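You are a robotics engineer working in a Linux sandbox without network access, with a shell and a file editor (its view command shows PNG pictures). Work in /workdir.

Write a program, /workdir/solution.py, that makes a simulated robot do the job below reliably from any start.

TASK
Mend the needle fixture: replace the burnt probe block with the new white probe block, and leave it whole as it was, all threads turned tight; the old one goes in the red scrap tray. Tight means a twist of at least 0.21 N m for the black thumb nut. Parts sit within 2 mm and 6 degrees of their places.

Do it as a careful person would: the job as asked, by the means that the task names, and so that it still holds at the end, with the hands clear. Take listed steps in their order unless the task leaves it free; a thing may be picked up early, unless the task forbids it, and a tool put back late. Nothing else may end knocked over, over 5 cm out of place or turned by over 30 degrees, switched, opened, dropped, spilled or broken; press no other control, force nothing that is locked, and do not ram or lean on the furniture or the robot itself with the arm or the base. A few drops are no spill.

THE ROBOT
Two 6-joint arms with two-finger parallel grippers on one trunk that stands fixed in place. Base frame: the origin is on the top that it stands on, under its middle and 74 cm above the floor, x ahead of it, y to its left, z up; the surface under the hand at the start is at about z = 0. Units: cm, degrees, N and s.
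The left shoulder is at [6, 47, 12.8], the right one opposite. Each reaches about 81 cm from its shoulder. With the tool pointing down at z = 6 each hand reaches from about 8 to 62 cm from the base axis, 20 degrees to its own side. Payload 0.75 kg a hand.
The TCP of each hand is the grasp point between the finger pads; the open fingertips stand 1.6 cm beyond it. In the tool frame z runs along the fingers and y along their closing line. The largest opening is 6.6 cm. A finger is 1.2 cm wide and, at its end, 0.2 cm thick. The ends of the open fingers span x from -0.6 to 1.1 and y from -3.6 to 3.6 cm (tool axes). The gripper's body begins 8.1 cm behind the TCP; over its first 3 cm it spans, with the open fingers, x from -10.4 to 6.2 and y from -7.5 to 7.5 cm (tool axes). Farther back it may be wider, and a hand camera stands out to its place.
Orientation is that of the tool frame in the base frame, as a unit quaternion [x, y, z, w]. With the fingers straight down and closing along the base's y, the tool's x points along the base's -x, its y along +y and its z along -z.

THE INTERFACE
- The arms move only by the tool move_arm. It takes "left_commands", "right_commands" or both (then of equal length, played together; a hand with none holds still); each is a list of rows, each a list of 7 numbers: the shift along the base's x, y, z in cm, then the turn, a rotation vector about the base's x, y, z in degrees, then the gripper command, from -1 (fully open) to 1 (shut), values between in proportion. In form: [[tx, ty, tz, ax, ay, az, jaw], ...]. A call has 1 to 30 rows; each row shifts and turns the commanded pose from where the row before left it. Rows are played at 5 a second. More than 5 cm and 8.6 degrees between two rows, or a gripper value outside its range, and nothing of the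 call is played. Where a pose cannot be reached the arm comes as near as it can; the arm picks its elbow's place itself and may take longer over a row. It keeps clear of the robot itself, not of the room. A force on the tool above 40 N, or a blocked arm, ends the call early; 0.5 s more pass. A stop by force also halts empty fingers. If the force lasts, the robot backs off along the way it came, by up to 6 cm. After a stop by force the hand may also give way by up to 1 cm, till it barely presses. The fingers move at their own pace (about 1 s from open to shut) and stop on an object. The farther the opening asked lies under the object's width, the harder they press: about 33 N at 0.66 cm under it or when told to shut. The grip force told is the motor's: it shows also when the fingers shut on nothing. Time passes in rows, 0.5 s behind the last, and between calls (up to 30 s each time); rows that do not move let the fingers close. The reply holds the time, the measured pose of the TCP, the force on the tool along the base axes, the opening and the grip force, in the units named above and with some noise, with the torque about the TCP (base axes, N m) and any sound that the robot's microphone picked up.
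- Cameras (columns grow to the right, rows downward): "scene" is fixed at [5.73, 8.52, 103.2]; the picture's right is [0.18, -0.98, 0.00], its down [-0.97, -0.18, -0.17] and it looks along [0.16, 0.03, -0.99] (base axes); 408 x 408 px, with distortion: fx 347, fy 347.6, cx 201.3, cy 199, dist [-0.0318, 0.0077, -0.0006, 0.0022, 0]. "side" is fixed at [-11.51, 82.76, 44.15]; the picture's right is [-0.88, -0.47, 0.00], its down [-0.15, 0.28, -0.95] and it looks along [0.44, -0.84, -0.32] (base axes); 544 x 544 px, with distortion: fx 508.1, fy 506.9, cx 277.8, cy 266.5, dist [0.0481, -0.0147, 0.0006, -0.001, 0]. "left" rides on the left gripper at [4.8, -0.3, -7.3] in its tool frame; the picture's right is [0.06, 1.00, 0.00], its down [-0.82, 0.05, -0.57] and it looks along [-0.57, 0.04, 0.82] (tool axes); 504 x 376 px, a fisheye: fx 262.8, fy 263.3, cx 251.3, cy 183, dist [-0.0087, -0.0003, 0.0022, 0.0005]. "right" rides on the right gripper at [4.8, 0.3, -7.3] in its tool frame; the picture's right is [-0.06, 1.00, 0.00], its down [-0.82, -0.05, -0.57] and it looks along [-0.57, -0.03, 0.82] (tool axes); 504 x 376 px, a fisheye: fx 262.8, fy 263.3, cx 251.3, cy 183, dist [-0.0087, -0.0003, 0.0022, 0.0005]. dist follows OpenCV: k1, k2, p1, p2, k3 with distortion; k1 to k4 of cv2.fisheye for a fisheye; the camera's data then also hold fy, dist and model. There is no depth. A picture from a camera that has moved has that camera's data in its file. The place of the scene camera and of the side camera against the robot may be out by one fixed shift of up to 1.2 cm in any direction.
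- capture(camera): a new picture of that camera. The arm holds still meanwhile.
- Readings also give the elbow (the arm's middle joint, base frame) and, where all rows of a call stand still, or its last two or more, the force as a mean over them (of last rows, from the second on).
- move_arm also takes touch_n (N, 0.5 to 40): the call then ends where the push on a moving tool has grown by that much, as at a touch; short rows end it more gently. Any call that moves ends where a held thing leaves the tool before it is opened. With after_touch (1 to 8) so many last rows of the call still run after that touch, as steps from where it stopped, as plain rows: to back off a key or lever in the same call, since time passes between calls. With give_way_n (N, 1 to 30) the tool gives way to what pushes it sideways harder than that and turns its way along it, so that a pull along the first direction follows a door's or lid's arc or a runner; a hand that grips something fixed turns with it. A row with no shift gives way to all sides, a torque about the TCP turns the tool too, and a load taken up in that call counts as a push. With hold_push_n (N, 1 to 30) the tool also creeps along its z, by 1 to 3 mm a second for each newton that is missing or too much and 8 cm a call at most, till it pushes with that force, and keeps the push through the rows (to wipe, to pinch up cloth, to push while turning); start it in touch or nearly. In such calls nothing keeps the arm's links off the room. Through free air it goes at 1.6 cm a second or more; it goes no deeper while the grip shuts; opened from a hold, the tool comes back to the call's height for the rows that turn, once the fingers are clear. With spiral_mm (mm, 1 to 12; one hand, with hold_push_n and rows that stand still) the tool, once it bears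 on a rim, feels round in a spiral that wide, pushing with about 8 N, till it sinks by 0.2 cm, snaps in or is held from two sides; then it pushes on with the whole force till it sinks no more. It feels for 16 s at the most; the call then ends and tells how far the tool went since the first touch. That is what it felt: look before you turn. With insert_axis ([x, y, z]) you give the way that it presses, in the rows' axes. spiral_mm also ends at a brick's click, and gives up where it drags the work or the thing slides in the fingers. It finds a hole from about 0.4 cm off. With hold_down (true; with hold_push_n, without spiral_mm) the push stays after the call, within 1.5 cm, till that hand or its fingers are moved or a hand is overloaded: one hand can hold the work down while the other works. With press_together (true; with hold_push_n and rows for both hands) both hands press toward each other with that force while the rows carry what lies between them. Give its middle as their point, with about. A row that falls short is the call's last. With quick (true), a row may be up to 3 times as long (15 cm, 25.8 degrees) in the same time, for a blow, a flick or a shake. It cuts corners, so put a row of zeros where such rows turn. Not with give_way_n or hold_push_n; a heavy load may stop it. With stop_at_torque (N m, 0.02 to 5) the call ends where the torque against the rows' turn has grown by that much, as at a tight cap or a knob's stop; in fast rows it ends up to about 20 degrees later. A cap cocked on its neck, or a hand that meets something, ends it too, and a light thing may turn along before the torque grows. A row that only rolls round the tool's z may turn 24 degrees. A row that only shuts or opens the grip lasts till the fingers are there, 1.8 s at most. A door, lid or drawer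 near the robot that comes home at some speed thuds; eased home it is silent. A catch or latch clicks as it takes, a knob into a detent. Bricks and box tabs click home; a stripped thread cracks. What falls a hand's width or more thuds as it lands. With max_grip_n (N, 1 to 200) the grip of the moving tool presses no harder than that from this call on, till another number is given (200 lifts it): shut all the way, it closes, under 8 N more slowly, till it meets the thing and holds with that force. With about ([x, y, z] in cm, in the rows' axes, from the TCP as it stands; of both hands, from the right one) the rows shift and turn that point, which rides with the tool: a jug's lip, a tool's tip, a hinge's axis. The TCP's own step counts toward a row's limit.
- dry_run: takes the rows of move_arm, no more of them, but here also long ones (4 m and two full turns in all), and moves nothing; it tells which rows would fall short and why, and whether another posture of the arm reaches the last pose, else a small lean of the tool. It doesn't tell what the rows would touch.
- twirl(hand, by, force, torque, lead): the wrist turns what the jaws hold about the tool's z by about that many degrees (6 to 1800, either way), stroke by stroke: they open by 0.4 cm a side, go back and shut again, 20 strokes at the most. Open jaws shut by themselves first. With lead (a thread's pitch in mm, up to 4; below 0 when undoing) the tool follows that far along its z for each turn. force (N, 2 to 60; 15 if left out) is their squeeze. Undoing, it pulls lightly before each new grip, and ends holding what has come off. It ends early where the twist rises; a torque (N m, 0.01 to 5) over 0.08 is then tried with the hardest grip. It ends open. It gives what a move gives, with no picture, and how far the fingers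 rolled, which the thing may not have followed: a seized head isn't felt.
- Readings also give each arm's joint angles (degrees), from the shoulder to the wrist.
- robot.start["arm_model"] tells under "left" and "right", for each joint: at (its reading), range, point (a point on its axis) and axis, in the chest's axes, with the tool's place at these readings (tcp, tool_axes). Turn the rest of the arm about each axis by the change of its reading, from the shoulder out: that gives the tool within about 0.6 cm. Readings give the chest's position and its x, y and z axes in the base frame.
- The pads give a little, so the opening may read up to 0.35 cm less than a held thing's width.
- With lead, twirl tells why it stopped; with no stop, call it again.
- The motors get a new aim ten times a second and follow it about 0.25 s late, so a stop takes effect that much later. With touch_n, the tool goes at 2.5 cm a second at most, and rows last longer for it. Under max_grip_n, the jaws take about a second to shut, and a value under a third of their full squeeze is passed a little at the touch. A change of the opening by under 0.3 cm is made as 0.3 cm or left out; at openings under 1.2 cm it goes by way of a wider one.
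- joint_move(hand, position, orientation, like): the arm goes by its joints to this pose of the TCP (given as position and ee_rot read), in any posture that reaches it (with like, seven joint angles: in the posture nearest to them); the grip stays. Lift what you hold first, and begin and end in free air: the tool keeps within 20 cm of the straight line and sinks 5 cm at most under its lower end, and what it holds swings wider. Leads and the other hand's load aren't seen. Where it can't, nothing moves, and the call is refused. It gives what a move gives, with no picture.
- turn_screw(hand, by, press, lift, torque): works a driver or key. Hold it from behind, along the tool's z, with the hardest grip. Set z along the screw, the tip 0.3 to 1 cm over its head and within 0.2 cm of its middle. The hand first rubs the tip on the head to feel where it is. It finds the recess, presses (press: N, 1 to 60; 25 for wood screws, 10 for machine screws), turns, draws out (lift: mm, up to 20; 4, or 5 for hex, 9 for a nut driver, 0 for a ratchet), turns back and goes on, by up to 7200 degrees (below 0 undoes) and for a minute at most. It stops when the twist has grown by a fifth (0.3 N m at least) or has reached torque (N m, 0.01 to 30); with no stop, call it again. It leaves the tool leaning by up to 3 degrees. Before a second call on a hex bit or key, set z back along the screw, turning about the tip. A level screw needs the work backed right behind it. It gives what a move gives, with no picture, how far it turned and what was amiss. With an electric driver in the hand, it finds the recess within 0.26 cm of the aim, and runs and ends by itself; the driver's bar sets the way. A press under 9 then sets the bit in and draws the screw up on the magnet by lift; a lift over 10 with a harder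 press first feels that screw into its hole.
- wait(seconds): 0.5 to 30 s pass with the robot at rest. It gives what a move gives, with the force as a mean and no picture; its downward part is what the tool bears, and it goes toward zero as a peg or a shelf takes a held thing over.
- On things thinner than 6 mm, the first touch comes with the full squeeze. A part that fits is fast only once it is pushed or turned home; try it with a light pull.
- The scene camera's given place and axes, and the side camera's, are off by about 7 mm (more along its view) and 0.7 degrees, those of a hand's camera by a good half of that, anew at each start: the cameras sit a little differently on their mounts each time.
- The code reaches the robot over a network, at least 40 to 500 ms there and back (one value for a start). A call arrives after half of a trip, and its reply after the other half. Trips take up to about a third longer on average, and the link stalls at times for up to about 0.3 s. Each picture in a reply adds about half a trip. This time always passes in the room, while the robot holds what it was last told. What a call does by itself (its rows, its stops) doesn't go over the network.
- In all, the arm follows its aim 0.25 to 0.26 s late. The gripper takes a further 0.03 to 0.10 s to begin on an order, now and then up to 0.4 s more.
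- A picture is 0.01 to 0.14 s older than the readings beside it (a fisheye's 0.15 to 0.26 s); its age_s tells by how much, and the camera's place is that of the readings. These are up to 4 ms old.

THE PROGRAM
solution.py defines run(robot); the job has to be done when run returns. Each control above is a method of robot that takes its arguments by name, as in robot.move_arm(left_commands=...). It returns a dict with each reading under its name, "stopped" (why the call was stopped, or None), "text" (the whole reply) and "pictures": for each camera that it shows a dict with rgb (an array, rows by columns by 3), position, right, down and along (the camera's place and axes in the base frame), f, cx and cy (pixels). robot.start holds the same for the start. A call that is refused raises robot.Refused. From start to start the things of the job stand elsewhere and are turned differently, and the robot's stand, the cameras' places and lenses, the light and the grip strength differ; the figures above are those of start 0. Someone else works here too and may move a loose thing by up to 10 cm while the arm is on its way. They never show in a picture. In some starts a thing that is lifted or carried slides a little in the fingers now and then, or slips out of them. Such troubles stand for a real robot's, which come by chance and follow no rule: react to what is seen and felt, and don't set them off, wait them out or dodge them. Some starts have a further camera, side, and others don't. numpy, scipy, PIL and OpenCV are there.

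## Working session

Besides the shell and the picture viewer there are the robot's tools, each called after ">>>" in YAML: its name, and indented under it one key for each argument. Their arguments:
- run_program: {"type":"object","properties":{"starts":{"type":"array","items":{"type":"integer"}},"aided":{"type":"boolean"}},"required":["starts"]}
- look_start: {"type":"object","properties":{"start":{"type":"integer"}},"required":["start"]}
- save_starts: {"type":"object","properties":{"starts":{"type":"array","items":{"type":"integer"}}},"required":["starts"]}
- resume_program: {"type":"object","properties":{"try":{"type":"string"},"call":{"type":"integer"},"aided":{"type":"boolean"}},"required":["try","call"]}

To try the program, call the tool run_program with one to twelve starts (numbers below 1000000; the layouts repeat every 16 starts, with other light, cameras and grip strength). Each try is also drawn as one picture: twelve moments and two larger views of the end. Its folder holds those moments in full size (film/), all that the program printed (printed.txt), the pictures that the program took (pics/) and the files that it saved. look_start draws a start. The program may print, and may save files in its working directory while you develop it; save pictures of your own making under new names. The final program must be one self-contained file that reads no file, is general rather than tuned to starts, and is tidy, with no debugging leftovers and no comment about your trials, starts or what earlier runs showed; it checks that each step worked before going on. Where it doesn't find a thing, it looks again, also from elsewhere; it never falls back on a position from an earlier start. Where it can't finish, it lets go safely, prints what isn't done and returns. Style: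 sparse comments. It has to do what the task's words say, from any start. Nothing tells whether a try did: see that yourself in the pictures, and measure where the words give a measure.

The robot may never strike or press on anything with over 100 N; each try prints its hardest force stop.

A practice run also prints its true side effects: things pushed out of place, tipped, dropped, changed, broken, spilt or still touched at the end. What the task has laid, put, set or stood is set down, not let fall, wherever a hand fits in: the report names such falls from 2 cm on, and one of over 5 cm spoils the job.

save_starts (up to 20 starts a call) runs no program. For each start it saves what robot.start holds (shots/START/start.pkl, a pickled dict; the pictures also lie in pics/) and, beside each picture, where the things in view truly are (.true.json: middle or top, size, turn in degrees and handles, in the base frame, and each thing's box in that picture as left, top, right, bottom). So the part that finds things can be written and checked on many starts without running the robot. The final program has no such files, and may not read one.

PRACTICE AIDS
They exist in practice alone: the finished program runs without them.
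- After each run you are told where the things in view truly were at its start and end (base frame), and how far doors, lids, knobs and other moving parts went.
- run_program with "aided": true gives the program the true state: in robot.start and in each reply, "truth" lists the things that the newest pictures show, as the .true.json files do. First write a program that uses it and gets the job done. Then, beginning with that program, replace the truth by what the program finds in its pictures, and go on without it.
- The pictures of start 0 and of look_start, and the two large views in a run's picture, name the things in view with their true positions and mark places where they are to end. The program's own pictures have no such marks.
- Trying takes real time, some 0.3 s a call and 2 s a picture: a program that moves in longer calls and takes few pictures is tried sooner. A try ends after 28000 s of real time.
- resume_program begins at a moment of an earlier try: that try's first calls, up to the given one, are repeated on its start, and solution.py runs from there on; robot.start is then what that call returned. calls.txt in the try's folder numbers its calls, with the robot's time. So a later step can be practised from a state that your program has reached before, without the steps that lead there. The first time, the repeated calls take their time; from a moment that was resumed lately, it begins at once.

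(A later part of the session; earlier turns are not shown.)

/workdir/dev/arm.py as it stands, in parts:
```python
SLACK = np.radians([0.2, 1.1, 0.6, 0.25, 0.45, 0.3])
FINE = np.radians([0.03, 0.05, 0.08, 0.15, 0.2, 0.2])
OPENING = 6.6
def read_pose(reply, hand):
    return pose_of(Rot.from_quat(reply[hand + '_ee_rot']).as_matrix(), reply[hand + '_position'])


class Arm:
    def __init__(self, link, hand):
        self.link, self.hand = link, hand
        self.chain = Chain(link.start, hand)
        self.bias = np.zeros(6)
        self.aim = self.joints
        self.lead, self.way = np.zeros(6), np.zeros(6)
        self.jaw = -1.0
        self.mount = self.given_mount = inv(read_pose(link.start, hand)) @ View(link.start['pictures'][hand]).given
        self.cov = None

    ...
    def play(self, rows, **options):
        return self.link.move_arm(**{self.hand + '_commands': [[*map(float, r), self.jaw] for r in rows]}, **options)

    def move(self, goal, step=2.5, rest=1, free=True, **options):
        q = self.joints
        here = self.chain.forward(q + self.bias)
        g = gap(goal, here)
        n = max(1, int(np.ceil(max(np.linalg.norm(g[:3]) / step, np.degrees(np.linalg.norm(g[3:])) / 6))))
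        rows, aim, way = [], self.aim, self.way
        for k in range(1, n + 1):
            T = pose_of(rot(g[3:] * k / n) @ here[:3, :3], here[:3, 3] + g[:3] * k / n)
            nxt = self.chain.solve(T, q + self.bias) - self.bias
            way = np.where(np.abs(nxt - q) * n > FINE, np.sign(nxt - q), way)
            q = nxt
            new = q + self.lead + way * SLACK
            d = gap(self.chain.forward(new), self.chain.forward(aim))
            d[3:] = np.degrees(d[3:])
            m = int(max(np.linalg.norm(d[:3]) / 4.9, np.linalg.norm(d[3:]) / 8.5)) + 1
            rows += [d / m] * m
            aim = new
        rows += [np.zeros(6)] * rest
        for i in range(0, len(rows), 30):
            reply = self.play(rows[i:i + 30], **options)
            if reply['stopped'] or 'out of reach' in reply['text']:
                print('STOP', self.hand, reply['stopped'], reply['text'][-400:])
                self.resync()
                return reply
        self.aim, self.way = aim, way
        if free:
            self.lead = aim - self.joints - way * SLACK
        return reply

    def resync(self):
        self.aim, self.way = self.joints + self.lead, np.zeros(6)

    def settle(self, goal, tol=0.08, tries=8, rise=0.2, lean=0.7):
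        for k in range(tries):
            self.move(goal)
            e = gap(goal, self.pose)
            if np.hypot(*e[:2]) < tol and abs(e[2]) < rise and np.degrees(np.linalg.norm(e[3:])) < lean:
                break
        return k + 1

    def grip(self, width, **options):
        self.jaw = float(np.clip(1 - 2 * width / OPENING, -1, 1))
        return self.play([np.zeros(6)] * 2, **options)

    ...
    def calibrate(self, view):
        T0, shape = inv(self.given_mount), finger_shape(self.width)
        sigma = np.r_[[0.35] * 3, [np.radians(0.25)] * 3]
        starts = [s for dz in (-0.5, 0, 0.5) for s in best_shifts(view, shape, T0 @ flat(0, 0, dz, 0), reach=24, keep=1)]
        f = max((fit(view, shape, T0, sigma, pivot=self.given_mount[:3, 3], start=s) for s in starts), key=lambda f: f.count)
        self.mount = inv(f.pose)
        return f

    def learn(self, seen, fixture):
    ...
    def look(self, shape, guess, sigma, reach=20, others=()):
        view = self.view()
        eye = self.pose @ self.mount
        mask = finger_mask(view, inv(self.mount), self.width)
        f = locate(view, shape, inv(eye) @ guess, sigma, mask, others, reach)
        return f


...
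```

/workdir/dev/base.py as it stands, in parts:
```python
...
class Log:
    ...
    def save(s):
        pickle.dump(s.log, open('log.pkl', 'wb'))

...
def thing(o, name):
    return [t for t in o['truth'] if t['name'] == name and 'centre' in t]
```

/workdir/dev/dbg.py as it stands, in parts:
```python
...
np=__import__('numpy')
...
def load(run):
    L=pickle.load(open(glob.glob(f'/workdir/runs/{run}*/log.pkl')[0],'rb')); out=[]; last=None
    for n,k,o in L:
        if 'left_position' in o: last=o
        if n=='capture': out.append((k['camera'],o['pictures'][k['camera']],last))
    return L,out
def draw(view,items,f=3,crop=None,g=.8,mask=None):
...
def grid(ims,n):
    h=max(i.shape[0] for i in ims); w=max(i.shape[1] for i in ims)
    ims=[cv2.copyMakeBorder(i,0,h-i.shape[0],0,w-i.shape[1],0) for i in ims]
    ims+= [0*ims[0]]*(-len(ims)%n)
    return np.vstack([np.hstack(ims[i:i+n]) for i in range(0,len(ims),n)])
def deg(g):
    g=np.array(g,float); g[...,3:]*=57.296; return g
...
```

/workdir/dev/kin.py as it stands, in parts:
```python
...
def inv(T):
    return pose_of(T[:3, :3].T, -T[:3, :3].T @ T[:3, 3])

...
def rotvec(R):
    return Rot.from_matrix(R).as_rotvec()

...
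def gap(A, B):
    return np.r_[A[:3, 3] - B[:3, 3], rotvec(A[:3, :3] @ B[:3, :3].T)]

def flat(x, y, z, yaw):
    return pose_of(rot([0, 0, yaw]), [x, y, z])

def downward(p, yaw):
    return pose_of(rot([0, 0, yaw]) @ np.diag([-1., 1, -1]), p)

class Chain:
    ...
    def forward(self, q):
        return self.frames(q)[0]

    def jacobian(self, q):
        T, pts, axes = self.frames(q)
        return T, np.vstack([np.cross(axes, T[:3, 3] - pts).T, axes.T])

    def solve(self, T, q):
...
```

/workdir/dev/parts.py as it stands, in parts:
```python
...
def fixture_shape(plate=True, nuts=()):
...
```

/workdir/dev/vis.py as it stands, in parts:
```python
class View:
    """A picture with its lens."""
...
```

```bash
cd /workdir && cat > dev/t.py <<'E'
exec(open('/workdir/dev/dbg.py').read())
L,caps=load('007_start2')
ch=Chain(L[0][2],'left')
rec=[(o['dbg'][0],o['dbg'][1],o['dbg'][2],o) for nm,k,o in L if 'dbg' in o]
for j in (0,2,5):
    idx=[i for i,r in enumerate(rec) if r[0]==f'j{j}']
    for i in idx:
        print(j,np.degrees(rec[i][2]-rec[i-1][2]),deg(gap(ch.forward(rec[i][1]),ch.forward(rec[i][2]))),rec[i][3]['left_joint angles'],rec[i][3]['left_contact_force'])
E
python3 dev/t.py
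```

```text
0 [ 0.04 -0.09  0.11 -0.02 -0.14  0.04] [-0.07 -0.22  0.8  -1.14 -2.27 -0.22] [54.3, 18.4, 0.0, 79.7, 1.2, 84.2, -35.7] [3.1, -3.3, 0.3]
0 [ 0.19 -0.02 -0.03  0.    0.05  0.02] [ 0.01 -0.16  0.77 -1.14 -2.27 -0.12] [54.5, 18.4, 0.0, 79.7, 1.2, 84.2, -35.6] [1.2, -2.8, -0.3]
0 [ 0.   -0.01 -0.03 -0.    0.04  0.  ] [-0.02 -0.19  0.75 -1.14 -2.27 -0.18] [54.5, 18.4, 0.0, 79.7, 1.2, 84.2, -35.6] [0.4, -1.9, -0.6]
0 [ 0.01 -0.02 -0.01  0.    0.03  0.01] [-0.05 -0.22  0.73 -1.14 -2.27 -0.24] [54.6, 18.4, 0.0, 79.7, 1.2, 84.2, -35.6] [3.3, -2.7, -0.3]
0 [ 0.18 -0.01  0.01  0.01 -0.01  0.18] [ 0.03 -0.16  0.73 -1.14 -2.27 -0.3 ] [54.7, 18.3, 0.0, 79.7, 1.2, 84.2, -35.4] [1.1, -1.7, -0.1]
0 [ 0.02 -0.1   0.1  -0.02 -0.12  0.02] [ 0.   -0.19  0.71 -1.06 -2.18 -0.36] [54.8, 18.3, 0.0, 79.7, 1.2, 84.2, -35.4] [2.8, -1.7, 0.3]
0 [ 0.02  0.07 -0.12  0.02  0.17 -0.14] [-0.02 -0.2   0.7  -1.14 -2.26 -0.26] [54.8, 18.3, 0.0, 79.7, 1.2, 84.2, -35.6] [1.8, -3.3, 0.3]
0 [ 0.09 -0.05  0.06  0.   -0.01 -0.07] [ 0.02 -0.21  0.69 -1.14 -2.26 -0.16] [54.8, 18.2, 0.0, 79.7, 1.2, 84.2, -35.6] [2.2, -2.6, -0.9]
0 [ 0.01 -0.01  0.    0.    0.01  0.01] [-0.01 -0.24  0.68 -1.15 -2.26 -0.22] [54.8, 18.2, 0.0, 79.8, 1.2, 84.2, -35.6] [3.4, -3.7, 0.4]
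0 [ 0.02 -0.09  0.12  0.1  -0.16  0.01] [-0.01 -0.23  0.67 -0.98 -2.26 -0.28] [54.9, 18.2, 0.0, 79.8, 1.2, 84.2, -35.6] [1.5, -1.4, 0.0]
0 [ 0.   -0.   -0.02 -0.    0.02  0.  ] [ 0.03 -0.21  0.66 -0.98 -2.26 -0.22] [54.9, 18.2, 0.0, 79.8, 1.2, 84.2, -35.6] [1.3, -2.7, -0.4]
0 [ 0.07  0.01 -0.06 -0.11  0.06  0.08] [ 0.08 -0.17  0.64 -1.06 -2.18 -0.16] [54.9, 18.2, 0.0, 79.8, 1.2, 84.2, -35.6] [1.2, -0.2, -0.7]
0 [ 0.   -0.01 -0.03 -0.    0.04  0.  ] [ 0.11 -0.14  0.62 -1.06 -2.18 -0.1 ] [54.9, 18.1, 0.0, 79.8, 1.2, 84.2, -35.6] [1.8, -0.7, -1.0]
0 [-0.04  0.01 -0.09 -0.    0.08 -0.2 ] [ 0.12 -0.13  0.58 -1.06 -2.18  0.13] [54.9, 18.1, 0.0, 79.8, 1.2, 84.2, -35.8] [0.7, -0.9, -0.7]
0 [-0.06 -0.1   0.11  0.09 -0.14 -0.07] [ 0.15 -0.11  0.56 -0.9  -2.19  0.19] [54.9, 18.1, 0.0, 79.8, 1.2, 84.2, -35.8] [0.2, -1.3, -0.6]
0 [-0.17 -0.06  0.1  -0.01 -0.04 -0.17] [ 0.1  -0.19  0.57 -0.9  -2.19  0.25] [54.7, 18.1, 0.0, 79.7, 1.2, 84.3, -35.9] [0.1, -0.9, -2.1]
0 [-0.01 -0.03 -0.02  0.02  0.17  0.31] [ 0.17 -0.2   0.53 -0.98 -2.27 -0.02] [54.7, 18.1, 0.0, 79.7, 1.2, 84.5, -35.7] [-1.5, 1.4, -1.4]
0 [ 0.    0.06 -0.15 -0.    0.09  0.  ] [ 0.18 -0.14  0.5  -0.97 -2.27  0.04] [54.7, 18.0, 0.0, 79.7, 1.2, 84.5, -35.7] [-0.7, 0.9, -2.1]
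0 [ 0.05  0.03 -0.11 -0.11  0.09  0.06] [ 0.21 -0.11  0.47 -1.05 -2.19  0.1 ] [54.7, 18.0, 0.0, 79.6, 1.2, 84.5, -35.7] [-0.5, 0.6, -0.6]
0 [-0.11 -0.03 -0.07  0.11  0.08 -0.13] [ 0.21 -0.11  0.41 -0.97 -2.27  0.16] [54.6, 18.0, 0.0, 79.6, 1.2, 84.6, -35.7] [-0.4, 0.5, -2.3]
2 [-0.01 -0.02  0.01  0.    0.01  0.07] [ 0.17 -0.07  0.32 -0.85 -2.18  0.08] [54.6, 18.0, 0.0, 79.6, 1.2, 84.6, -35.7] [1.6, -2.2, 0.9]
2 [-0.03 -0.05  0.37 -0.   -0.31 -0.03] [ 0.15 -0.07  0.39 -0.73 -2.1   0.08] [54.6, 18.0, 0.0, 79.9, 1.2, 84.3, -35.7] [2.4, -3.9, 1.2]
2 [ 0.04 -0.02  0.44 -0.09 -0.29  0.05] [ 0.16 -0.09  0.53 -0.77 -2.01  0.08] [54.6, 18.0, 0.0, 80.3, 1.2, 84.0, -35.7] [2.6, -4.1, 1.5]
2 [-0.01  0.04  0.16  0.02 -0.08 -0.02] [ 0.15 -0.06  0.56 -0.72 -2.01  0.07] [54.6, 17.9, 0.0, 80.6, 1.2, 83.9, -35.7] [2.0, -3.1, 1.0]
2 [ 0.   -0.02  0.06  0.   -0.03  0.  ] [ 0.12 -0.02  0.49 -0.6  -1.92  0.07] [54.6, 17.9, 0.0, 80.6, 1.2, 83.8, -35.7] [2.8, -3.5, 0.4]
2 [-0.05 -0.09  0.12  0.06  0.3   0.03] [ 0.16 -0.11  0.41 -0.72 -2.08 -0.01] [54.6, 17.9, 0.0, 80.6, 1.2, 84.2, -35.7] [0.7, -1.1, -0.3]
2 [ 0.01 -0.02  0.22 -0.02 -0.31 -0.08] [ 0.12 -0.05  0.43 -0.52 -1.91  0.07] [54.6, 17.9, 0.0, 80.9, 1.2, 83.9, -35.7] [1.5, -3.3, 2.5]
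2 [ 0.02 -0.01  0.35 -0.07 -0.1   0.11] [ 0.14 -0.1   0.52 -0.64 -1.91 -0.01] [54.6, 17.9, 0.0, 81.2, 1.2, 83.8, -35.7] [3.6, -3.7, 2.0]
2 [-0.12  0.03 -0.01  0.24  0.07 -0.24] [ 0.1  -0.06  0.46 -0.43 -2.07  0.06] [54.5, 17.8, 0.0, 81.3, 1.4, 83.8, -35.8] [1.6, -3.4, 0.6]
2 [-0.02  0.   -0.04 -0.23  0.08  0.09] [-0.   -0.07  0.36 -0.47 -1.81 -0.02] [54.5, 17.8, 0.0, 81.3, 1.2, 83.8, -35.8] [4.2, -3.5, -0.2]
2 [ 0.01 -0.05  0.08  0.   -0.03  0.01] [ 0.05 -0.14  0.44 -0.6  -1.9  -0.01] [54.5, 17.8, 0.0, 81.3, 1.2, 83.9, -35.8] [1.7, -1.8, -1.0]
2 [-0.03 -0.09  0.17  0.03  0.15 -0.11] [ 0.16 -0.31  0.52 -0.88 -2.15  0.07] [54.5, 17.8, 0.0, 81.3, 1.2, 84.2, -35.8] [-1.3, 2.6, -1.3]
2 [ 0.03 -0.04  0.01 -0.02 -0.09  0.03] [ 0.2  -0.33  0.58 -0.92 -2.16  0.07] [54.5, 17.8, 0.0, 81.3, 1.2, 84.1, -35.8] [-0.4, -1.5, 0.0]
2 [ 0.01  0.01 -0.05  0.    0.04  0.01] [ 0.23 -0.37  0.64 -1.05 -2.24  0.07] [54.5, 17.8, 0.0, 81.3, 1.2, 84.1, -35.8] [0.2, -1.0, -0.2]
2 [-0.05  0.07 -0.51  0.09  0.31  0.03] [ 0.2  -0.33  0.5  -1.01 -2.32 -0.01] [54.5, 17.8, 0.0, 80.9, 1.2, 84.3, -35.8] [-1.7, 1.2, -2.0]
2 [ 0.03 -0.04 -0.01 -0.02 -0.07 -0.05] [ 0.24 -0.35  0.55 -1.05 -2.33  0.07] [54.5, 17.7, 0.0, 80.8, 1.3, 84.3, -35.8] [-1.3, 2.2, -0.6]
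2 [ 0.03 -0.04 -0.24 -0.06 -0.06  0.04] [ 0.2  -0.31  0.48 -0.93 -2.17  0.08] [54.4, 17.7, 0.0, 80.5, 1.3, 84.3, -35.8] [-2.7, 2.6, -2.4]
2 [-0.07  0.08 -0.43  0.11  0.33  0.01] [ 0.19 -0.31  0.39 -0.97 -2.34 -0.  ] [54.4, 17.7, 0.0, 80.2, 1.3, 84.5, -35.8] [-2.2, 1.8, -2.0]
2 [ 0.02 -0.06 -0.48 -0.06  0.2  -0.05] [ 0.14 -0.26  0.18 -0.85 -2.18  0.08] [54.4, 17.7, 0.0, 79.7, 1.3, 84.8, -35.9] [-1.0, 0.8, -0.8]
2 [-0.05  0.01 -0.07  0.11  0.04 -0.06] [ 0.17 -0.3   0.23 -0.89 -2.35  0.08] [54.4, 17.7, 0.0, 79.6, 1.3, 84.8, -35.9] [-2.1, 1.1, -1.0]
5 [-0.05  0.   -0.08  0.11  0.06 -0.06] [ 0.06 -0.16  1.12 -1.7  -2.84  0.04] [54.4, 19.0, 0.0, 79.5, 1.3, 84.6, -35.6] [0.7, -2.1, -0.1]
5 [ 0.04 -0.14 -0.01 -0.05 -0.19  0.36] [ 0.03 -0.1   1.01 -1.45 -2.6  -0.09] [54.4, 18.8, 0.0, 79.5, 1.3, 84.4, -35.3] [3.3, -3.9, 0.7]
5 [ 0.01 -0.01  0.    0.    0.01  0.01] [ 0.04 -0.1   1.   -1.44 -2.6   0.11] [54.4, 18.8, 0.0, 79.5, 1.3, 84.4, -35.3] [2.3, -3.2, 0.1]
5 [ 0.   -0.01 -0.03 -0.    0.04  0.  ] [ 0.04 -0.1   0.98 -1.44 -2.6   0.31] [54.4, 18.8, 0.0, 79.5, 1.3, 84.4, -35.3] [1.9, -3.7, 0.1]
5 [-0.01 -0.18  0.2  -0.14 -0.24  0.49] [ 0.   -0.14  0.95 -1.36 -2.36  0.03] [54.4, 18.7, 0.0, 79.6, 1.2, 84.3, -34.9] [2.3, -3.4, 0.1]
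5 [ 0.   -0.08 -0.    0.01  0.07  0.33] [ 0.02 -0.16  0.89 -1.35 -2.36 -0.1 ] [54.4, 18.5, 0.0, 79.7, 1.1, 84.3, -34.4] [2.5, -3.9, 0.2]
5 [ 0.03 -0.01 -0.02  0.    0.03  0.03] [ 0.04 -0.15  0.87 -1.35 -2.37  0.1 ] [54.5, 18.5, 0.0, 79.7, 1.1, 84.3, -34.4] [2.4, -2.5, 0.3]
5 [ 0.01 -0.02 -0.01  0.    0.03  0.01] [ 0.05 -0.15  0.85 -1.34 -2.37  0.3 ] [54.5, 18.5, 0.0, 79.7, 1.1, 84.3, -34.4] [2.6, -3.1, -0.2]
5 [-0.01 -0.06  0.01  0.01  0.05  0.24] [ 0.06 -0.17  0.81 -1.34 -2.37  0.26] [54.5, 18.5, 0.0, 79.7, 1.1, 84.3, -34.2] [1.1, -0.9, -0.9]
5 [-0.04 -0.1   0.11  0.09 -0.14 -0.05] [ 0.06 -0.17  0.79 -1.17 -2.37  0.46] [54.5, 18.4, 0.0, 79.7, 1.1, 84.4, -34.2] [-0.1, -1.7, -0.3]
5 [-0.01 -0.02 -0.01 -0.    0.03 -0.01] [ 0.06 -0.18  0.77 -1.18 -2.37  0.26] [54.5, 18.4, 0.0, 79.7, 1.1, 84.4, -34.2] [2.1, -2.3, -0.3]
5 [ 0.04 -0.02  0.01  0.    0.01  0.04] [ 0.09 -0.17  0.76 -1.18 -2.37  0.06] [54.5, 18.4, 0.0, 79.7, 1.2, 84.4, -34.2] [1.8, -3.0, 0.0]
5 [ 0.01 -0.02 -0.03  0.    0.05  0.01] [ 0.1  -0.17  0.73 -1.19 -2.37 -0.14] [54.5, 18.4, 0.0, 79.6, 1.2, 84.4, -34.2] [-0.4, -1.3, -1.6]
5 [-0.04  0.01 -0.09 -0.    0.08 -0.04] [ 0.07 -0.18  0.69 -1.19 -2.36 -0.34] [54.5, 18.3, 0.0, 79.6, 1.2, 84.4, -34.2] [-0.1, -0.4, -1.0]
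5 [-0.04 -0.   -0.05  0.1   0.04 -0.46] [ 0.07 -0.17  0.66 -1.11 -2.44 -0.13] [54.4, 18.3, 0.0, 79.6, 1.3, 84.4, -34.6] [1.1, -1.2, -0.5]
5 [ 0.01 -0.08  0.09 -0.02 -0.11  0.01] [ 0.07 -0.17  0.64 -1.04 -2.36 -0.33] [54.4, 18.3, 0.0, 79.6, 1.3, 84.4, -34.6] [0.6, -0.5, -0.4]
5 [ 0.    0.03 -0.08 -0.01  0.06 -0.4 ] [ 0.06 -0.16  0.62 -1.04 -2.36 -0.13] [54.4, 18.3, 0.0, 79.6, 1.3, 84.4, -35.1] [1.1, -1.9, -1.8]
5 [ 0.   -0.01 -0.03 -0.    0.04  0.  ] [ 0.06 -0.16  0.6  -1.05 -2.36 -0.33] [54.4, 18.3, 0.0, 79.6, 1.3, 84.4, -35.1] [1.0, -2.7, -0.7]
5 [-0.06 -0.03  0.03  0.11 -0.02 -0.07] [ 0.06 -0.17  0.59 -0.97 -2.43 -0.53] [54.4, 18.2, 0.0, 79.6, 1.3, 84.4, -35.1] [1.5, -3.1, 0.8]
5 [ 0.03  0.02 -0.05 -0.01  0.03 -0.37] [ 0.07 -0.15  0.58 -0.97 -2.43 -0.32] [54.4, 18.2, 0.0, 79.6, 1.4, 84.4, -35.4] [2.0, -1.2, -0.9]
```

```bash
cd /workdir && python3 - <<'E'
s=open('dev/arm.py').read()
s=s.replace("SLACK = np.radians([0.2, 1.1, 0.6, 0.25, 0.45, 0.3])\nFINE = np.radians([0.03, 0.05, 0.08, 0.15, 0.2, 0.2])",
"SLACK = np.radians([0.1, 1.0, 0.25, 0.15, 0.2, 0.2])\nFINE = np.radians([0.05, 0.15, 0.15, 0.2, 0.2, 0.25])")
s=s.replace("""        self.aim = self.joints
        self.lead, self.way = np.zeros(6), np.zeros(6)
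""","""        self.aim = self.chain.solve(downward(read_pose(link.start, hand)[:3, 3], 0), self.joints)
        self.lead, self.way = self.aim - self.joints, np.zeros(6)
""")
s=s.replace("""        n = max(1, int(""","""        n = max(2, int(""")
s=s.replace("""            new = q + self.lead + way * SLACK
""","""            new = q + self.lead + (way if k > 1 else (way + self.way) / 2) * SLACK
""")
s=s.replace("""            self.lead = aim - self.joints - way * SLACK""","""            self.lead = self.lead + 0.6 * (aim - self.joints - way * SLACK - self.lead)""")
s=s.replace("""    def resync(self):""","""    def roll(self, angle, rise=0.0, step=20, **options):
        n = int(np.ceil(abs(angle) / step))
        new = self.aim.copy()
        new[5] += np.radians(angle)
        axis = self.chain.jacobian(self.aim)[1][3:, 5]
        reply = self.play([np.r_[0, 0, rise, axis * angle] / n] * n, **options)
        T = self.chain.forward(new)
        T[2, 3] += rise
        self.aim = self.chain.solve(T, new)
        return reply

    def resync(self):""")
open('dev/arm.py','w').write(s)
E
cat > dev/e5.py <<'E'
np.set_printoptions(precision=2, suppress=True, linewidth=200)
def dg(g):
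    return np.r_[g[:3], np.degrees(g[3:])]
def see(a, shape, F, first=False):
    f = a.look(shape, F, [2, 2, 2, .08, .08, .08] if first else [.5, .5, .5, .02, .02, .02], 45 if first else 14)
    e = a.learn(f.pose, F)
    N = a.pose @ a.mount @ f.pose
    print('see', f.count, round(f.share, 2), 'innov', dg(e), 'F', N[:3, 3], np.degrees(rotvec(N[:3, :3])))
    return N
def say(tag, a, F):
    o = a.link.last; h = a.hand; P = inv(F) @ a.pose
    print(tag, o['time_s'], 'tcp', P[:3, 3], 'z', np.degrees(P[:2, 2]), 'j6', o[h + '_joint angles'][6], 'F', o[h + '_contact_force'], o[h + '_ft_torque'], 'w', o[h + '_width'], o[h + '_gripper_force'], o['stopped'], [l for l in o['text'].split('\n') if not l.startswith(('left_', 'right_', 'chest', 'time_s', 'left joints', 'right joints'))])
def tr(a):
    o = a.link.capture(camera=a.hand)
    print('   truth', [(t['name'][:9], t['centre'], t['yaw'], t['tilt']) for t in o['truth'] if t['name'] in ('black thumb nut', 'needle fixture')])
def run(robot):
    r = Log(robot)
    try:
        fx = thing(robot.start, 'green guide plate')[0]; F = flat(*fx['centre'][:2], 0, np.radians(fx['yaw']))
        L, R = Arm(r, 'left'), Arm(r, 'right')
        for a in (L, R):
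            f = a.calibrate(View(robot.start['pictures'][a.hand])); print('cal', f.count, f.share)
        R.move(downward([27, -34, 18], np.radians(30)))
        a = L; sh = fixture_shape(True, (-1, 1))
        a.move(F @ downward([-7, 0, 16], 0)); F = see(a, sh, F, True)
        a.move(F @ downward([-8.8, 0, 12], 0)); F = see(a, sh, F)
        rng = np.random.default_rng(0)
        for k in range(6):
            goal = F @ downward([-8.8, 0, 11] + rng.normal(0, 1, 3) * (0.3 if k % 2 else 1) * [1, 1, .3], 0)
            es = []
            for i in range(4):
                a.move(goal)
                e = dg(gap(goal, a.pose)); es.append('%.2f/%.2f/%.1f' % (np.hypot(*e[:2]), e[2], np.linalg.norm(e[3:])))
            print('settle', *es)
        print('lead', np.degrees(a.lead))
        a.grip(4.2)
        for z in (10, 8.6, 7.6):
            n = a.settle(F @ downward([-8.8, 0, z], 0), tol=.1, tries=6); F = see(a, sh, F); say(f'at {n}', a, F)
        for k in range(5):
            j6 = np.degrees(a.aim[5])
            a.roll(-120 - j6); say('back', a, F)
            a.grip(0, max_grip_n=25); say('grip', a, F)
            for i in range(2):
                a.roll(120, 0.03); say('turn', a, F)
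            tr(a)
            a.grip(4.2); say('open', a, F)
    finally:
        r.save()
E
(echo "import cv2"; cat dev/base.py dev/kin.py dev/vis.py dev/parts.py dev/arm.py dev/e5.py) > solution.py
```

```text
(no output)
```

>>> run_program:
  starts: [2]
  aided: true

```text
start 2: the program ran to its end; ended at 95 s after 69 calls; force stops 0; side effects: none; picture: runs/008_start2/film.png
truly, at the start (base frame, cm): needle fixture middle [31.6, 3.8, 3.5], turned -90.0 degrees; blue probe block middle [31.3, 8.8, 3.9], turned -90.0 degrees; white probe block middle [24.2, -23.4, 2.1], turned 140.0 degrees; yellow probe block middle [31.3, -1.2, 3.9], turned -90.0 degrees; green guide plate middle [31.3, 3.8, 4.3], turned -90.0 degrees; black thumb nut middle [31.3, 12.6, 6.4], turned -90.0 degrees; black thumb nut middle [31.3, -5.0, 6.4], turned -90.0 degrees; burnt probe block middle [31.3, 3.8, 3.9], turned -90.0 degrees; red scrap tray top [13.7, -6.3, 0.4], turned -112.0 degrees; fixture leaflet middle [55.7, -12.8, 13.3], turned -106.0 degrees; red scrap tray middle [13.7, -6.3, 1.4], turned -112.0 degrees
truly, at the end (base frame, cm): needle fixture middle [31.5, 4.1, 3.5], turned -89.0 degrees; blue probe block middle [31.1, 9.0, 3.9], turned -89.0 degrees; white probe block middle [24.2, -23.4, 2.1], turned 140.0 degrees; yellow probe block middle [31.3, -0.9, 3.9], turned -89.0 degrees; green guide plate middle [31.2, 4.1, 4.3], turned -89.0 degrees; black thumb nut middle [31.1, 12.9, 6.8], turned 18.0 degrees; black thumb nut middle [31.3, -4.7, 6.4], turned -89.0 degrees; burnt probe block middle [31.2, 4.1, 3.9], turned -89.0 degrees; red scrap tray top [13.7, -6.3, 0.4], turned -112.0 degrees; red scrap tray middle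 [13.7, -6.3, 1.4], turned -112.0 degrees; fixture leaflet middle [55.7, -12.8, 13.3], turned -106.0 degrees; needle bin middle [63.5, 42.0, 3.0], turned -90.0 degrees
.3] [0.07, 0.19, -0.03] w 2.85 23.2 None []
   truth [('needle fi', [31.6, 3.9, 3.5], -90.0, 0), ('black thu', [31.2, 12.7, 6.6], 23.0, 0), ('black thu', [31.3, -4.9, 6.4], -90.0, 0)]
open 65.9 tcp [-8.94 -0.2   7.42] z [-1.33  0.9 ] j6 120.4 F [1.2, -0.3, 0.6] [0.07, 0.05, -0.01] w 4.25 0.0 None []
back 68.9 tcp [-9.08 -0.41  7.36] z [-1.2  -0.35] j6 -119.6 F [-1.4, 1.9, 0.2] [-0.08, -0.02, -0.01] w 4.25 0.1 None []
grip 70.3 tcp [-8.82 -0.52  7.43] z [-0.96 -0.32] j6 -120.3 F [-2.0, -0.7, -1.3] [-0.13, -0.1, -0.01] w 2.82 25.3 None []
turn 72.2 tcp [-8.68 -0.05  7.46] z [-0.08  0.29] j6 -1.2 F [4.7, -5.5, 6.6] [0.01, 0.27, -0.04] w 2.82 25.1 None []
turn 74.0 tcp [-9.3  -0.1   7.49] z [-1.72  0.37] j6 119.3 F [-2.4, 6.5, 6.9] [-0.02, 0.19, -0.04] w 2.82 25.0 None []
   truth [('needle fi', [31.5, 4.1, 3.5], -89.0, 0), ('black thu', [31.1, 12.9, 6.6], -101.0, 0), ('black thu', [31.3, -4.7, 6.4], -89.0, 0)]
open 75.3 tcp [-9.01 -0.16  7.48] z [-1.18  0.73] j6 120.0 F [0.4, 0.6, 0.6] [0.04, 0.0, -0.03] w 4.22 0.0 None []
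back 78.4 tcp [-9.04 -0.37  7.62] z [-1.33 -0.15] j6 -119.4 F [-1.2, 2.2, -0.1] [-0.01, 0.03, 0.02] w 4.22 0.0 None []
grip 79.8 tcp [-8.94 -0.34  7.69] z [-1.32 -0.14] j6 -119.9 F [-2.1, 3.1, 0.1] [-0.08, -0.03, 0.04] w 2.82 25.1 None []
turn 81.5 tcp [-8.89 -0.23  7.69] z [-0.73 -0.03] j6 -1.7 F [0.0, 0.2, 8.7] [0.25, 0.17, -0.05] w 2.82 25.0 None []
turn 83.4 tcp [-9.03 -0.23  7.72] z [-1.12  0.5 ] j6 119.1 F [-2.9, 4.3, 3.5] [-0.02, 0.2, -0.05] w 2.82 24.7 None []
   truth [('needle fi', [31.6, 4.1, 3.5], -89.0, 0), ('black thu', [31.1, 12.9, 6.7], 139.0, 0), ('black thu', [31.3, -4.7, 6.4], -89.0, 0)]
open 84.7 tcp [-8.98 -0.22  7.71] z [-0.95  0.61] j6 119.6 F [-0.3, 0.3, 1.0] [0.07, 0.04, 0.0] w 4.22 0.0 None []
back 88.0 tcp [-9.05 -0.34  7.8 ] z [-1.2  -0.13] j6 -119.9 F [-1.5, 3.2, -0.2] [-0.02, 0.04, 0.06] w 4.22 0.1 None []
grip 89.5 tcp [-8.95 -0.33  7.8 ] z [-1.09  0.  ] j6 -120.1 F [-1.4, 2.6, -0.5] [-0.09, -0.01, -0.03] w 2.82 23.9 None []
turn 91.4 tcp [-8.91 -0.23  7.82] z [-0.58  0.02] j6 -1.5 F [1.0, -0.4, 9.0] [0.14, 0.24, -0.01] w 2.82 23.4 None []
turn 93.2 tcp [-9.02 -0.24  7.81] z [-1.03  0.55] j6 119.3 F [-0.4, 3.7, 4.3] [-0.06, 0.22, -0.04] w 2.82 23.5 None []
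   truth [('needle fi', [31.5, 4.1, 3.5], -89.0, 0), ('black thu', [31.1, 12.9, 6.8], 18.0, 0), ('black thu', [31.3, -4.7, 6.4], -89.0, 0)]
open 94.5 tcp [-8.95 -0.25  7.81] z [-0.92  0.76] j6 119.7 F [-0.2, -1.2, 0.0] [0.09, 0.01, -0.04] w 4.22 0.0 None []
```

```bash
cd /workdir && head -32 runs/008_start2/printed.txt | cut -c1-200; ls runs/008_start2/pics | tail; cat > dev/t.py <<'E'
exec(open('/workdir/dev/dbg.py').read())
L,caps=load('008_start2')
cv2.imwrite('/workdir/tmp/a.png',grid([draw(View(c[1]),[],2,crop=(130,60,380,300),g=.6) for c in caps[4:10]],3))
E
python3 dev/t.py
```

```text
cal 193 0.9948453608247423
cal 193 0.9948453608247423
see 590 0.97 innov [-0.49 -0.3   0.45 -3.82  2.98  1.24] F [31.71  3.65  0.05] [  0.11  -0.08 -89.9 ]
see 646 0.94 innov [-0.1  -0.06 -0.04  0.15  0.17 -0.1 ] F [31.7   3.75  0.03] [  0.01  -0.13 -90.2 ]
settle 0.20/-0.12/0.3 0.17/0.19/0.3 0.15/0.16/0.4 0.11/0.07/0.2
settle 0.05/-0.13/0.2 0.05/-0.15/0.2 0.03/-0.20/0.3 0.05/0.09/0.1
settle 0.06/0.11/0.3 0.12/-0.02/0.3 0.04/0.05/0.2 0.09/0.03/0.2
settle 0.03/-0.12/0.1 0.04/-0.07/0.2 0.16/0.19/0.1 0.08/0.07/0.3
settle 0.23/-0.22/0.3 0.09/-0.13/0.3 0.12/-0.14/0.3 0.05/0.27/0.3
settle 0.13/0.24/0.8 0.13/0.15/0.3 0.11/-0.07/0.3 0.10/-0.18/0.3
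lead [ 0.19 -0.61  0.69 -0.39 -1.41  0.38]
see 553 0.93 innov [-0.04 -0.01 -0.05  0.1   0.1  -0.06] F [31.68  3.74  0.05] [  0.    -0.1  -90.24]
at 4 44.5 tcp [-8.77  0.03  9.86] z [ 0.2  -0.16] j6 -35.6 F [-0.6, 2.2, -1.0] [0.02, -0.05, 0.0] w 4.19 0.0 None []
see 536 0.92 innov [-0.02 -0.04 -0.01 -0.07  0.07 -0.02] F [31.67  3.78  0.  ] [  0.09  -0.   -90.25]
at 1 46.0 tcp [-8.85  0.02  8.74] z [0.45 0.21] j6 -35.6 F [0.8, -1.2, 2.7] [0.04, 0.06, 0.01] w 4.19 0.1 None []
see 528 0.93 innov [-0.07 -0.03 -0.02  0.05 -0.08 -0.04] F [31.71  3.77  0.03] [ -0.08   0.02 -90.31]
at 1 47.5 tcp [-8.83  0.02  7.54] z [0.16 0.07] j6 -35.7 F [0.1, -0.6, 1.9] [0.07, 0.08, -0.02] w 4.19 0.1 None []
back 49.4 tcp [-9.01 -0.3   7.33] z [-1.1  -0.11] j6 -119.6 F [-2.6, 3.1, 0.0] [-0.1, -0.02, -0.03] w 4.19 0.0 None []
grip 51.0 tcp [-8.76 -0.29  7.34] z [-0.88  0.03] j6 -120.0 F [-1.2, 1.3, 0.2] [-0.37, -0.05, 0.04] w 2.88 23.5 None []
turn 52.8 tcp [-8.63  0.03  7.34] z [-0.04  0.4 ] j6 -1.5 F [7.4, -6.9, 5.7] [-0.05, 0.25, -0.02] w 2.88 23.0 None []
turn 54.6 tcp [-9.04 -0.02  7.39] z [-1.21  1.  ] j6 119.6 F [-0.7, 3.9, 10.6] [0.07, 0.13, -0.04] w 2.88 23.4 None []
   truth [('needle fi', [31.6, 3.9, 3.5], -90.0, 0), ('black thu', [31.2, 12.7, 6.5], 149.0, 0), ('black thu', [31.3, -4.9, 6.4], -90.0, 0)]
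open 55.9 tcp [-8.84 -0.17  7.37] z [-1.04  1.1 ] j6 120.2 F [1.0, -2.2, 1.2] [0.1, 0.03, -0.03] w 4.19 0.2 None []
back 59.0 tcp [-9.04 -0.34  7.4 ] z [-1.32 -0.25] j6 -119.7 F [-1.8, 3.0, -0.9] [-0.06, -0.08, 0.01] w 4.19 0.1 None []
grip 60.6 tcp [-8.79 -0.4   7.41] z [-1.2  -0.23] j6 -120.2 F [-0.9, 0.1, 2.5] [-0.11, -0.03, 0.04] w 2.85 23.8 None []
turn 62.4 tcp [-8.6   0.03  7.43] z [-0.04  0.39] j6 -1.3 F [5.9, -6.8, 5.2] [-0.03, 0.23, -0.01] w 2.85 23.3 None []
turn 64.4 tcp [-9.08 -0.01  7.44] z [-1.31  0.92] j6 120.1 F [0.9, 0.6, 7.3] [0.07, 0.19, -0.03] w 2.85 23.2 None []
   truth [('needle fi', [31.6, 3.9, 3.5], -90.0, 0), ('black thu', [31.2, 12.7, 6.6], 23.0, 0), ('black thu', [31.3, -4.9, 6.4], -90.0, 0)]
open 65.9 tcp [-8.94 -0.2   7.42] z [-1.33  0.9 ] j6 120.4 F [1.2, -0.3, 0.6] [0.07, 0.05, -0.01] w 4.25 0.0 None []
back 68.9 tcp [-9.08 -0.41  7.36] z [-1.2  -0.35] j6 -119.6 F [-1.4, 1.9, 0.2] [-0.08, -0.02, -0.01] w 4.25 0.1 None []
grip 70.3 tcp [-8.82 -0.52  7.43] z [-0.96 -0.32] j6 -120.3 F [-2.0, -0.7, -1.3] [-0.13, -0.1, -0.01] w 2.82 25.3 None []
turn 72.2 tcp [-8.68 -0.05  7.46] z [-0.08  0.29] j6 -1.2 F [4.7, -5.5, 6.6] [0.01, 0.27, -0.04] w 2.82 25.1 None []
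053_left.json
053_left.png
061_left.json
061_left.png
068_left.json
068_left.png
076_left.json
076_left.png
084_left.json
084_left.png
```

View /workdir/tmp/a.png

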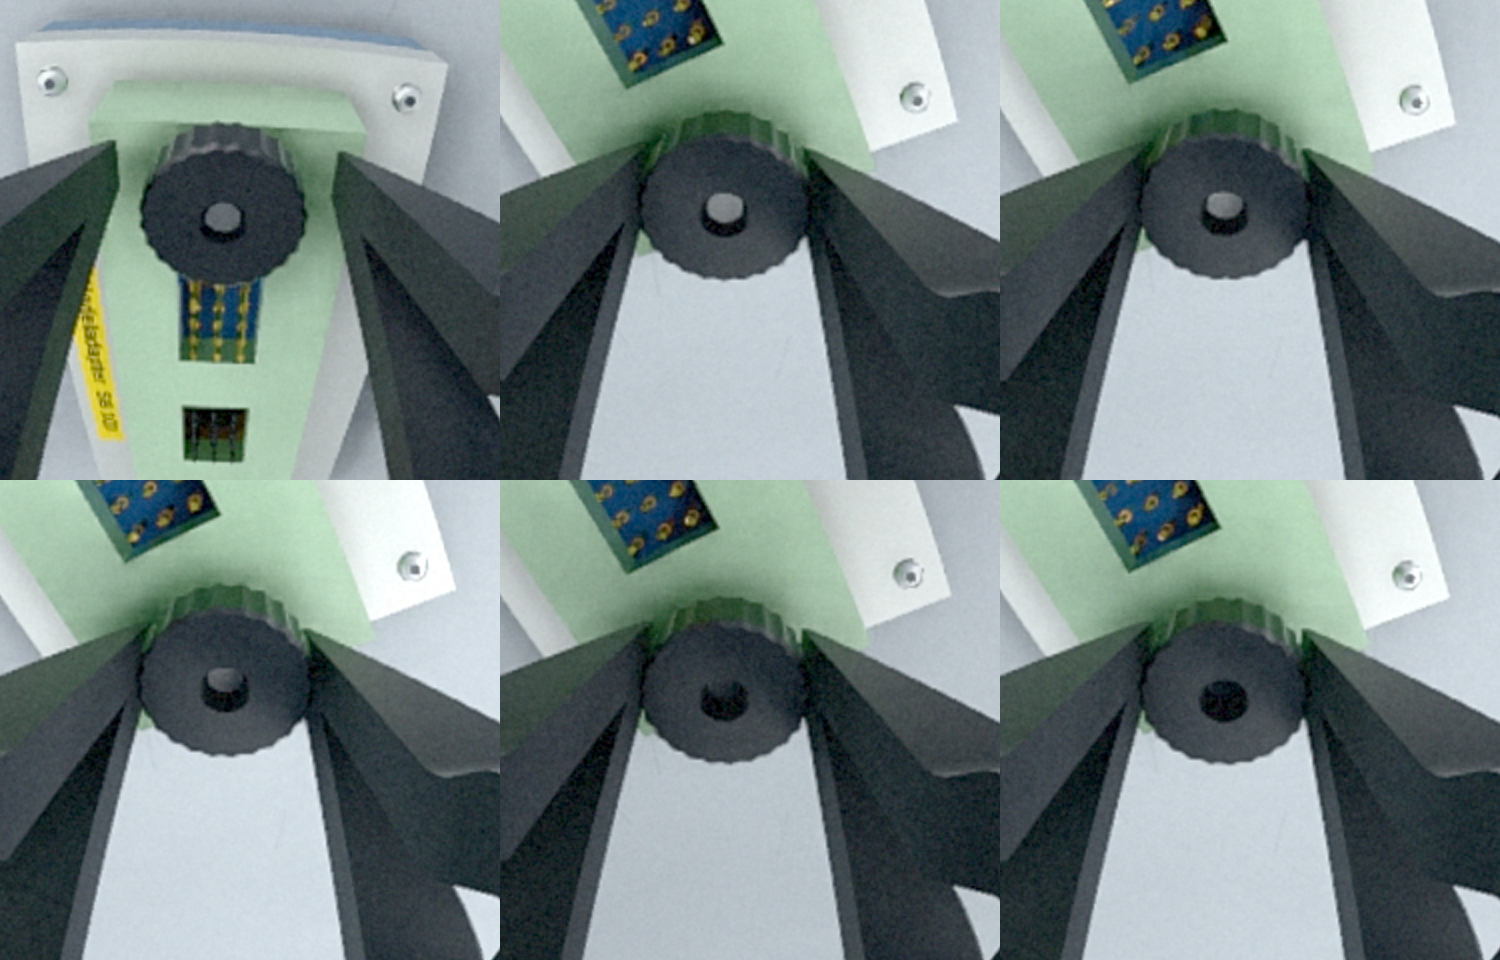

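```bash
cd /workdir && cat > dev/e6.py <<'E'
np.set_printoptions(precision=2, suppress=True, linewidth=200)
def run(robot):
    r = Log(robot)
    try:
        L, R = Arm(r, 'left'), Arm(r, 'right')
        rng = np.random.default_rng(int(robot.start['left_position'][0] * 100))
        R.move(downward([27, -36, 22], np.radians(30)), step=4)
        for a, s in ((L, 1), (R, -1)):
            for k in range(5):
                rad, az = rng.uniform(30, 53), rng.uniform(-70, -35)
                p = np.array([6 + rad * np.cos(np.radians(az)), s * (47 + rad * np.sin(np.radians(az))), rng.uniform(13, 17)])
                p[0] = min(p[0], 30)
                a.move(downward(p, s * np.radians(az)), step=4); r.last['dbg'] = (a.hand, a.aim.copy(), a.joints, a.way.copy(), 'move')
                for j6 in ((-80, -160, -80, 0, 80, 160, 80, 0) if k < 2 else (-120, 0, 120, 0)):
                    a.roll(j6 - np.degrees(a.aim[5]), step=23); r.last['dbg'] = (a.hand, a.aim.copy(), a.joints, a.way.copy(), 'roll')
            a.move(downward([27, 36 * s, 22], -s * np.radians(30)), step=4)
        a = L
        for dev in (.2, .5, 1, 2, 4):
            axis = a.chain.jacobian(a.aim)[1][3:, 5]
            try:
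                a.play([np.r_[0.3, 0, 0, axis * 23 + [dev, 0, 0]], -np.r_[0.3, 0, 0, axis * 23 + [dev, 0, 0]]]); print('ok', dev)
            except robot.Refused: pass
    finally:
        r.save()
E
(echo "import cv2"; cat dev/base.py dev/kin.py dev/vis.py dev/parts.py dev/arm.py dev/e6.py) > solution.py
```

```text
(no output)
```

>>> run_program:
  starts: [2,5,7,13]
  aided: true

```text
start 2: the program ran to its end; ended at 113 s after 74 calls; force stops 0; side effects: none; picture: runs/009_start2/film.png
truly, at the start (base frame, cm): needle fixture middle [31.6, 3.8, 3.5], turned -90.0 degrees; blue probe block middle [31.3, 8.8, 3.9], turned -90.0 degrees; white probe block middle [24.2, -23.4, 2.1], turned 140.0 degrees; yellow probe block middle [31.3, -1.2, 3.9], turned -90.0 degrees; green guide plate middle [31.3, 3.8, 4.3], turned -90.0 degrees; black thumb nut middle [31.3, 12.6, 6.4], turned -90.0 degrees; black thumb nut middle [31.3, -5.0, 6.4], turned -90.0 degrees; burnt probe block middle [31.3, 3.8, 3.9], turned -90.0 degrees; red scrap tray top [13.7, -6.3, 0.4], turned -112.0 degrees; fixture leaflet middle [55.7, -12.8, 13.3], turned -106.0 degrees; red scrap tray middle [13.7, -6.3, 1.4], turned -112.0 degrees
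truly, at the end (base frame, cm): needle fixture middle [31.6, 3.8, 3.5], turned -90.0 degrees; blue probe block middle [31.3, 8.8, 3.9], turned -90.0 degrees; white probe block middle [24.2, -23.4, 2.1], turned 140.0 degrees; yellow probe block middle [31.3, -1.2, 3.9], turned -90.0 degrees; green guide plate middle [31.3, 3.8, 4.3], turned -90.0 degrees; black thumb nut middle [31.3, 12.6, 6.4], turned -90.0 degrees; black thumb nut middle [31.3, -5.0, 6.4], turned -90.0 degrees; burnt probe block middle [31.3, 3.8, 3.9], turned -90.0 degrees; red scrap tray top [13.7, -6.3, 0.4], turned -112.0 degrees; fixture leaflet middle [55.7, -12.8, 13.3], turned -106.0 degrees; red scrap tray middle [13.7, -6.3, 1.4], turned -112.0 degrees; needle bin middle [63.5, 42.0, 3.0], turned -90.0 degrees
REFUSED move_arm row 1 steps farther than a row can; nothing moved
REFUSED move_arm row 1 steps farther than a row can; nothing moved
REFUSED move_arm row 1 steps farther than a row can; nothing moved
REFUSED move_arm row 1 steps farther than a row can; nothing moved
REFUSED move_arm row 1 steps farther than a row can; nothing moved

start 5: the program ran to its end; ended at 131 s after 74 calls; force stops 0; side effects: none; picture: runs/009_start5/film.png
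truly, at the start (base frame, cm): needle fixture middle [34.2, 1.5, 3.5], turned -98.0 degrees; blue probe block middle [34.5, 6.5, 3.9], turned -98.0 degrees; white probe block middle [32.5, -21.9, 2.1], turned 46.0 degrees; yellow probe block middle [33.1, -3.4, 3.9], turned -98.0 degrees; green guide plate middle [33.8, 1.5, 4.3], turned -98.0 degrees; black thumb nut middle [35.0, 10.3, 6.4], turned -98.0 degrees; black thumb nut middle [32.6, -7.2, 6.4], turned -98.0 degrees; burnt probe block middle [33.8, 1.5, 3.9], turned -98.0 degrees; red scrap tray top [15.9, -15.3, 0.4], turned -125.0 degrees; red scrap tray middle [15.9, -15.3, 1.4], turned -125.0 degrees; fixture leaflet middle [54.7, -8.0, 13.3], turned -89.0 degrees
truly, at the end (base frame, cm): needle fixture middle [34.2, 1.5, 3.5], turned -98.0 degrees; blue probe block middle [34.5, 6.5, 3.9], turned -98.0 degrees; white probe block middle [32.5, -21.9, 2.1], turned 46.0 degrees; yellow probe block middle [33.1, -3.4, 3.9], turned -98.0 degrees; green guide plate middle [33.8, 1.5, 4.3], turned -98.0 degrees; black thumb nut middle [35.0, 10.3, 6.4], turned -98.0 degrees; black thumb nut middle [32.6, -7.2, 6.4], turned -98.0 degrees; burnt probe block middle [33.8, 1.5, 3.9], turned -98.0 degrees; red scrap tray top [15.9, -15.3, 0.4], turned -125.0 degrees; red scrap tray middle [15.9, -15.3, 1.4], turned -125.0 degrees; needle bin middle [58.5, 42.0, 3.0], turned -90.0 degrees; fixture leaflet middle [54.7, -8.0, 13.3], turned -89.0 degrees
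REFUSED move_arm row 1 steps farther than a row can; nothing moved
REFUSED move_arm row 1 steps farther than a row can; nothing moved
REFUSED move_arm row 1 steps farther than a row can; nothing moved
REFUSED move_arm row 1 steps farther than a row can; nothing moved
REFUSED move_arm row 1 steps farther than a row can; nothing moved

start 7: the program ran to its end; ended at 123 s after 74 calls; force stops 0; side effects: none; picture: runs/009_start7/film.png
truly, at the start (base frame, cm): needle fixture middle [36.6, 2.5, 3.5], turned -84.0 degrees; blue probe block middle [35.8, 7.5, 3.9], turned -84.0 degrees; white probe block middle [26.5, -13.2, 2.1], turned 135.0 degrees; yellow probe block middle [36.8, -2.5, 3.9], turned -84.0 degrees; green guide plate middle [36.3, 2.5, 4.3], turned -84.0 degrees; black thumb nut middle [35.4, 11.2, 6.4], turned -84.0 degrees; black thumb nut middle [37.1, -6.3, 6.4], turned -84.0 degrees; burnt probe block middle [36.3, 2.5, 3.9], turned -84.0 degrees; red scrap tray top [14.3, 0.5, 0.4], turned -13.0 degrees; fixture leaflet middle [60.1, -8.8, 13.3], turned -89.0 degrees; red scrap tray middle [14.3, 0.5, 1.4], turned -13.0 degrees
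truly, at the end (base frame, cm): needle fixture middle [36.6, 2.5, 3.5], turned -84.0 degrees; blue probe block middle [35.8, 7.5, 3.9], turned -84.0 degrees; white probe block middle [26.5, -13.2, 2.1], turned 135.0 degrees; yellow probe block middle [36.8, -2.5, 3.9], turned -84.0 degrees; green guide plate middle [36.3, 2.5, 4.3], turned -84.0 degrees; black thumb nut middle [35.4, 11.2, 6.4], turned -84.0 degrees; black thumb nut middle [37.1, -6.3, 6.4], turned -84.0 degrees; burnt probe block middle [36.3, 2.5, 3.9], turned -84.0 degrees; red scrap tray top [14.3, 0.5, 0.4], turned -13.0 degrees; needle bin middle [63.5, 52.0, 3.0], turned -90.0 degrees; red scrap tray middle [14.3, 0.5, 1.4], turned -13.0 degrees; fixture leaflet middle [60.1, -8.8, 13.3], turned -89.0 degrees
REFUSED move_arm row 1 steps farther than a row can; nothing moved
REFUSED move_arm row 1 steps farther than a row can; nothing moved
REFUSED move_arm row 1 steps farther than a row can; nothing moved
REFUSED move_arm row 1 steps farther than a row can; nothing moved
REFUSED move_arm row 1 steps farther than a row can; nothing moved

start 13: the program ran to its end; ended at 128 s after 74 calls; force stops 0; side effects: none; picture: runs/009_start13/film.png
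truly, at the start (base frame, cm): needle fixture middle [28.4, 8.3, 3.5], turned -135.0 degrees; blue probe block middle [31.7, 12.1, 3.9], turned -135.0 degrees; white probe block middle [17.3, -24.1, 2.1], turned -89.0 degrees; yellow probe block middle [24.5, 5.1, 3.9], turned -135.0 degrees; green guide plate middle [28.1, 8.6, 4.3], turned -135.0 degrees; black thumb nut middle [34.4, 14.8, 6.4], turned -135.0 degrees; black thumb nut middle [21.8, 2.4, 6.4], turned -135.0 degrees; burnt probe block middle [28.1, 8.6, 3.9], turned -135.0 degrees; red scrap tray top [34.5, -15.7, 0.4], turned 95.0 degrees; red scrap tray middle [34.5, -15.7, 1.4], turned 95.0 degrees; fixture leaflet middle [53.7, -0.3, 13.3], turned -93.0 degrees
truly, at the end (base frame, cm): needle fixture middle [28.4, 8.3, 3.5], turned -135.0 degrees; blue probe block middle [31.7, 12.1, 3.9], turned -135.0 degrees; white probe block middle [17.3, -24.1, 2.1], turned -89.0 degrees; yellow probe block middle [24.5, 5.1, 3.9], turned -135.0 degrees; green guide plate middle [28.1, 8.6, 4.3], turned -135.0 degrees; black thumb nut middle [34.4, 14.8, 6.4], turned -135.0 degrees; black thumb nut middle [21.8, 2.4, 6.4], turned -135.0 degrees; burnt probe block middle [28.1, 8.6, 3.9], turned -135.0 degrees; red scrap tray top [34.5, -15.7, 0.4], turned 95.0 degrees; red scrap tray middle [34.5, -15.7, 1.4], turned 95.0 degrees; needle bin middle [58.5, 47.0, 3.0], turned -90.0 degrees
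REFUSED move_arm row 1 steps farther than a row can; nothing moved
REFUSED move_arm row 1 steps farther than a row can; nothing moved
REFUSED move_arm row 1 steps farther than a row can; nothing moved
REFUSED move_arm row 1 steps farther than a row can; nothing moved
REFUSED move_arm row 1 steps farther than a row can; nothing moved
```

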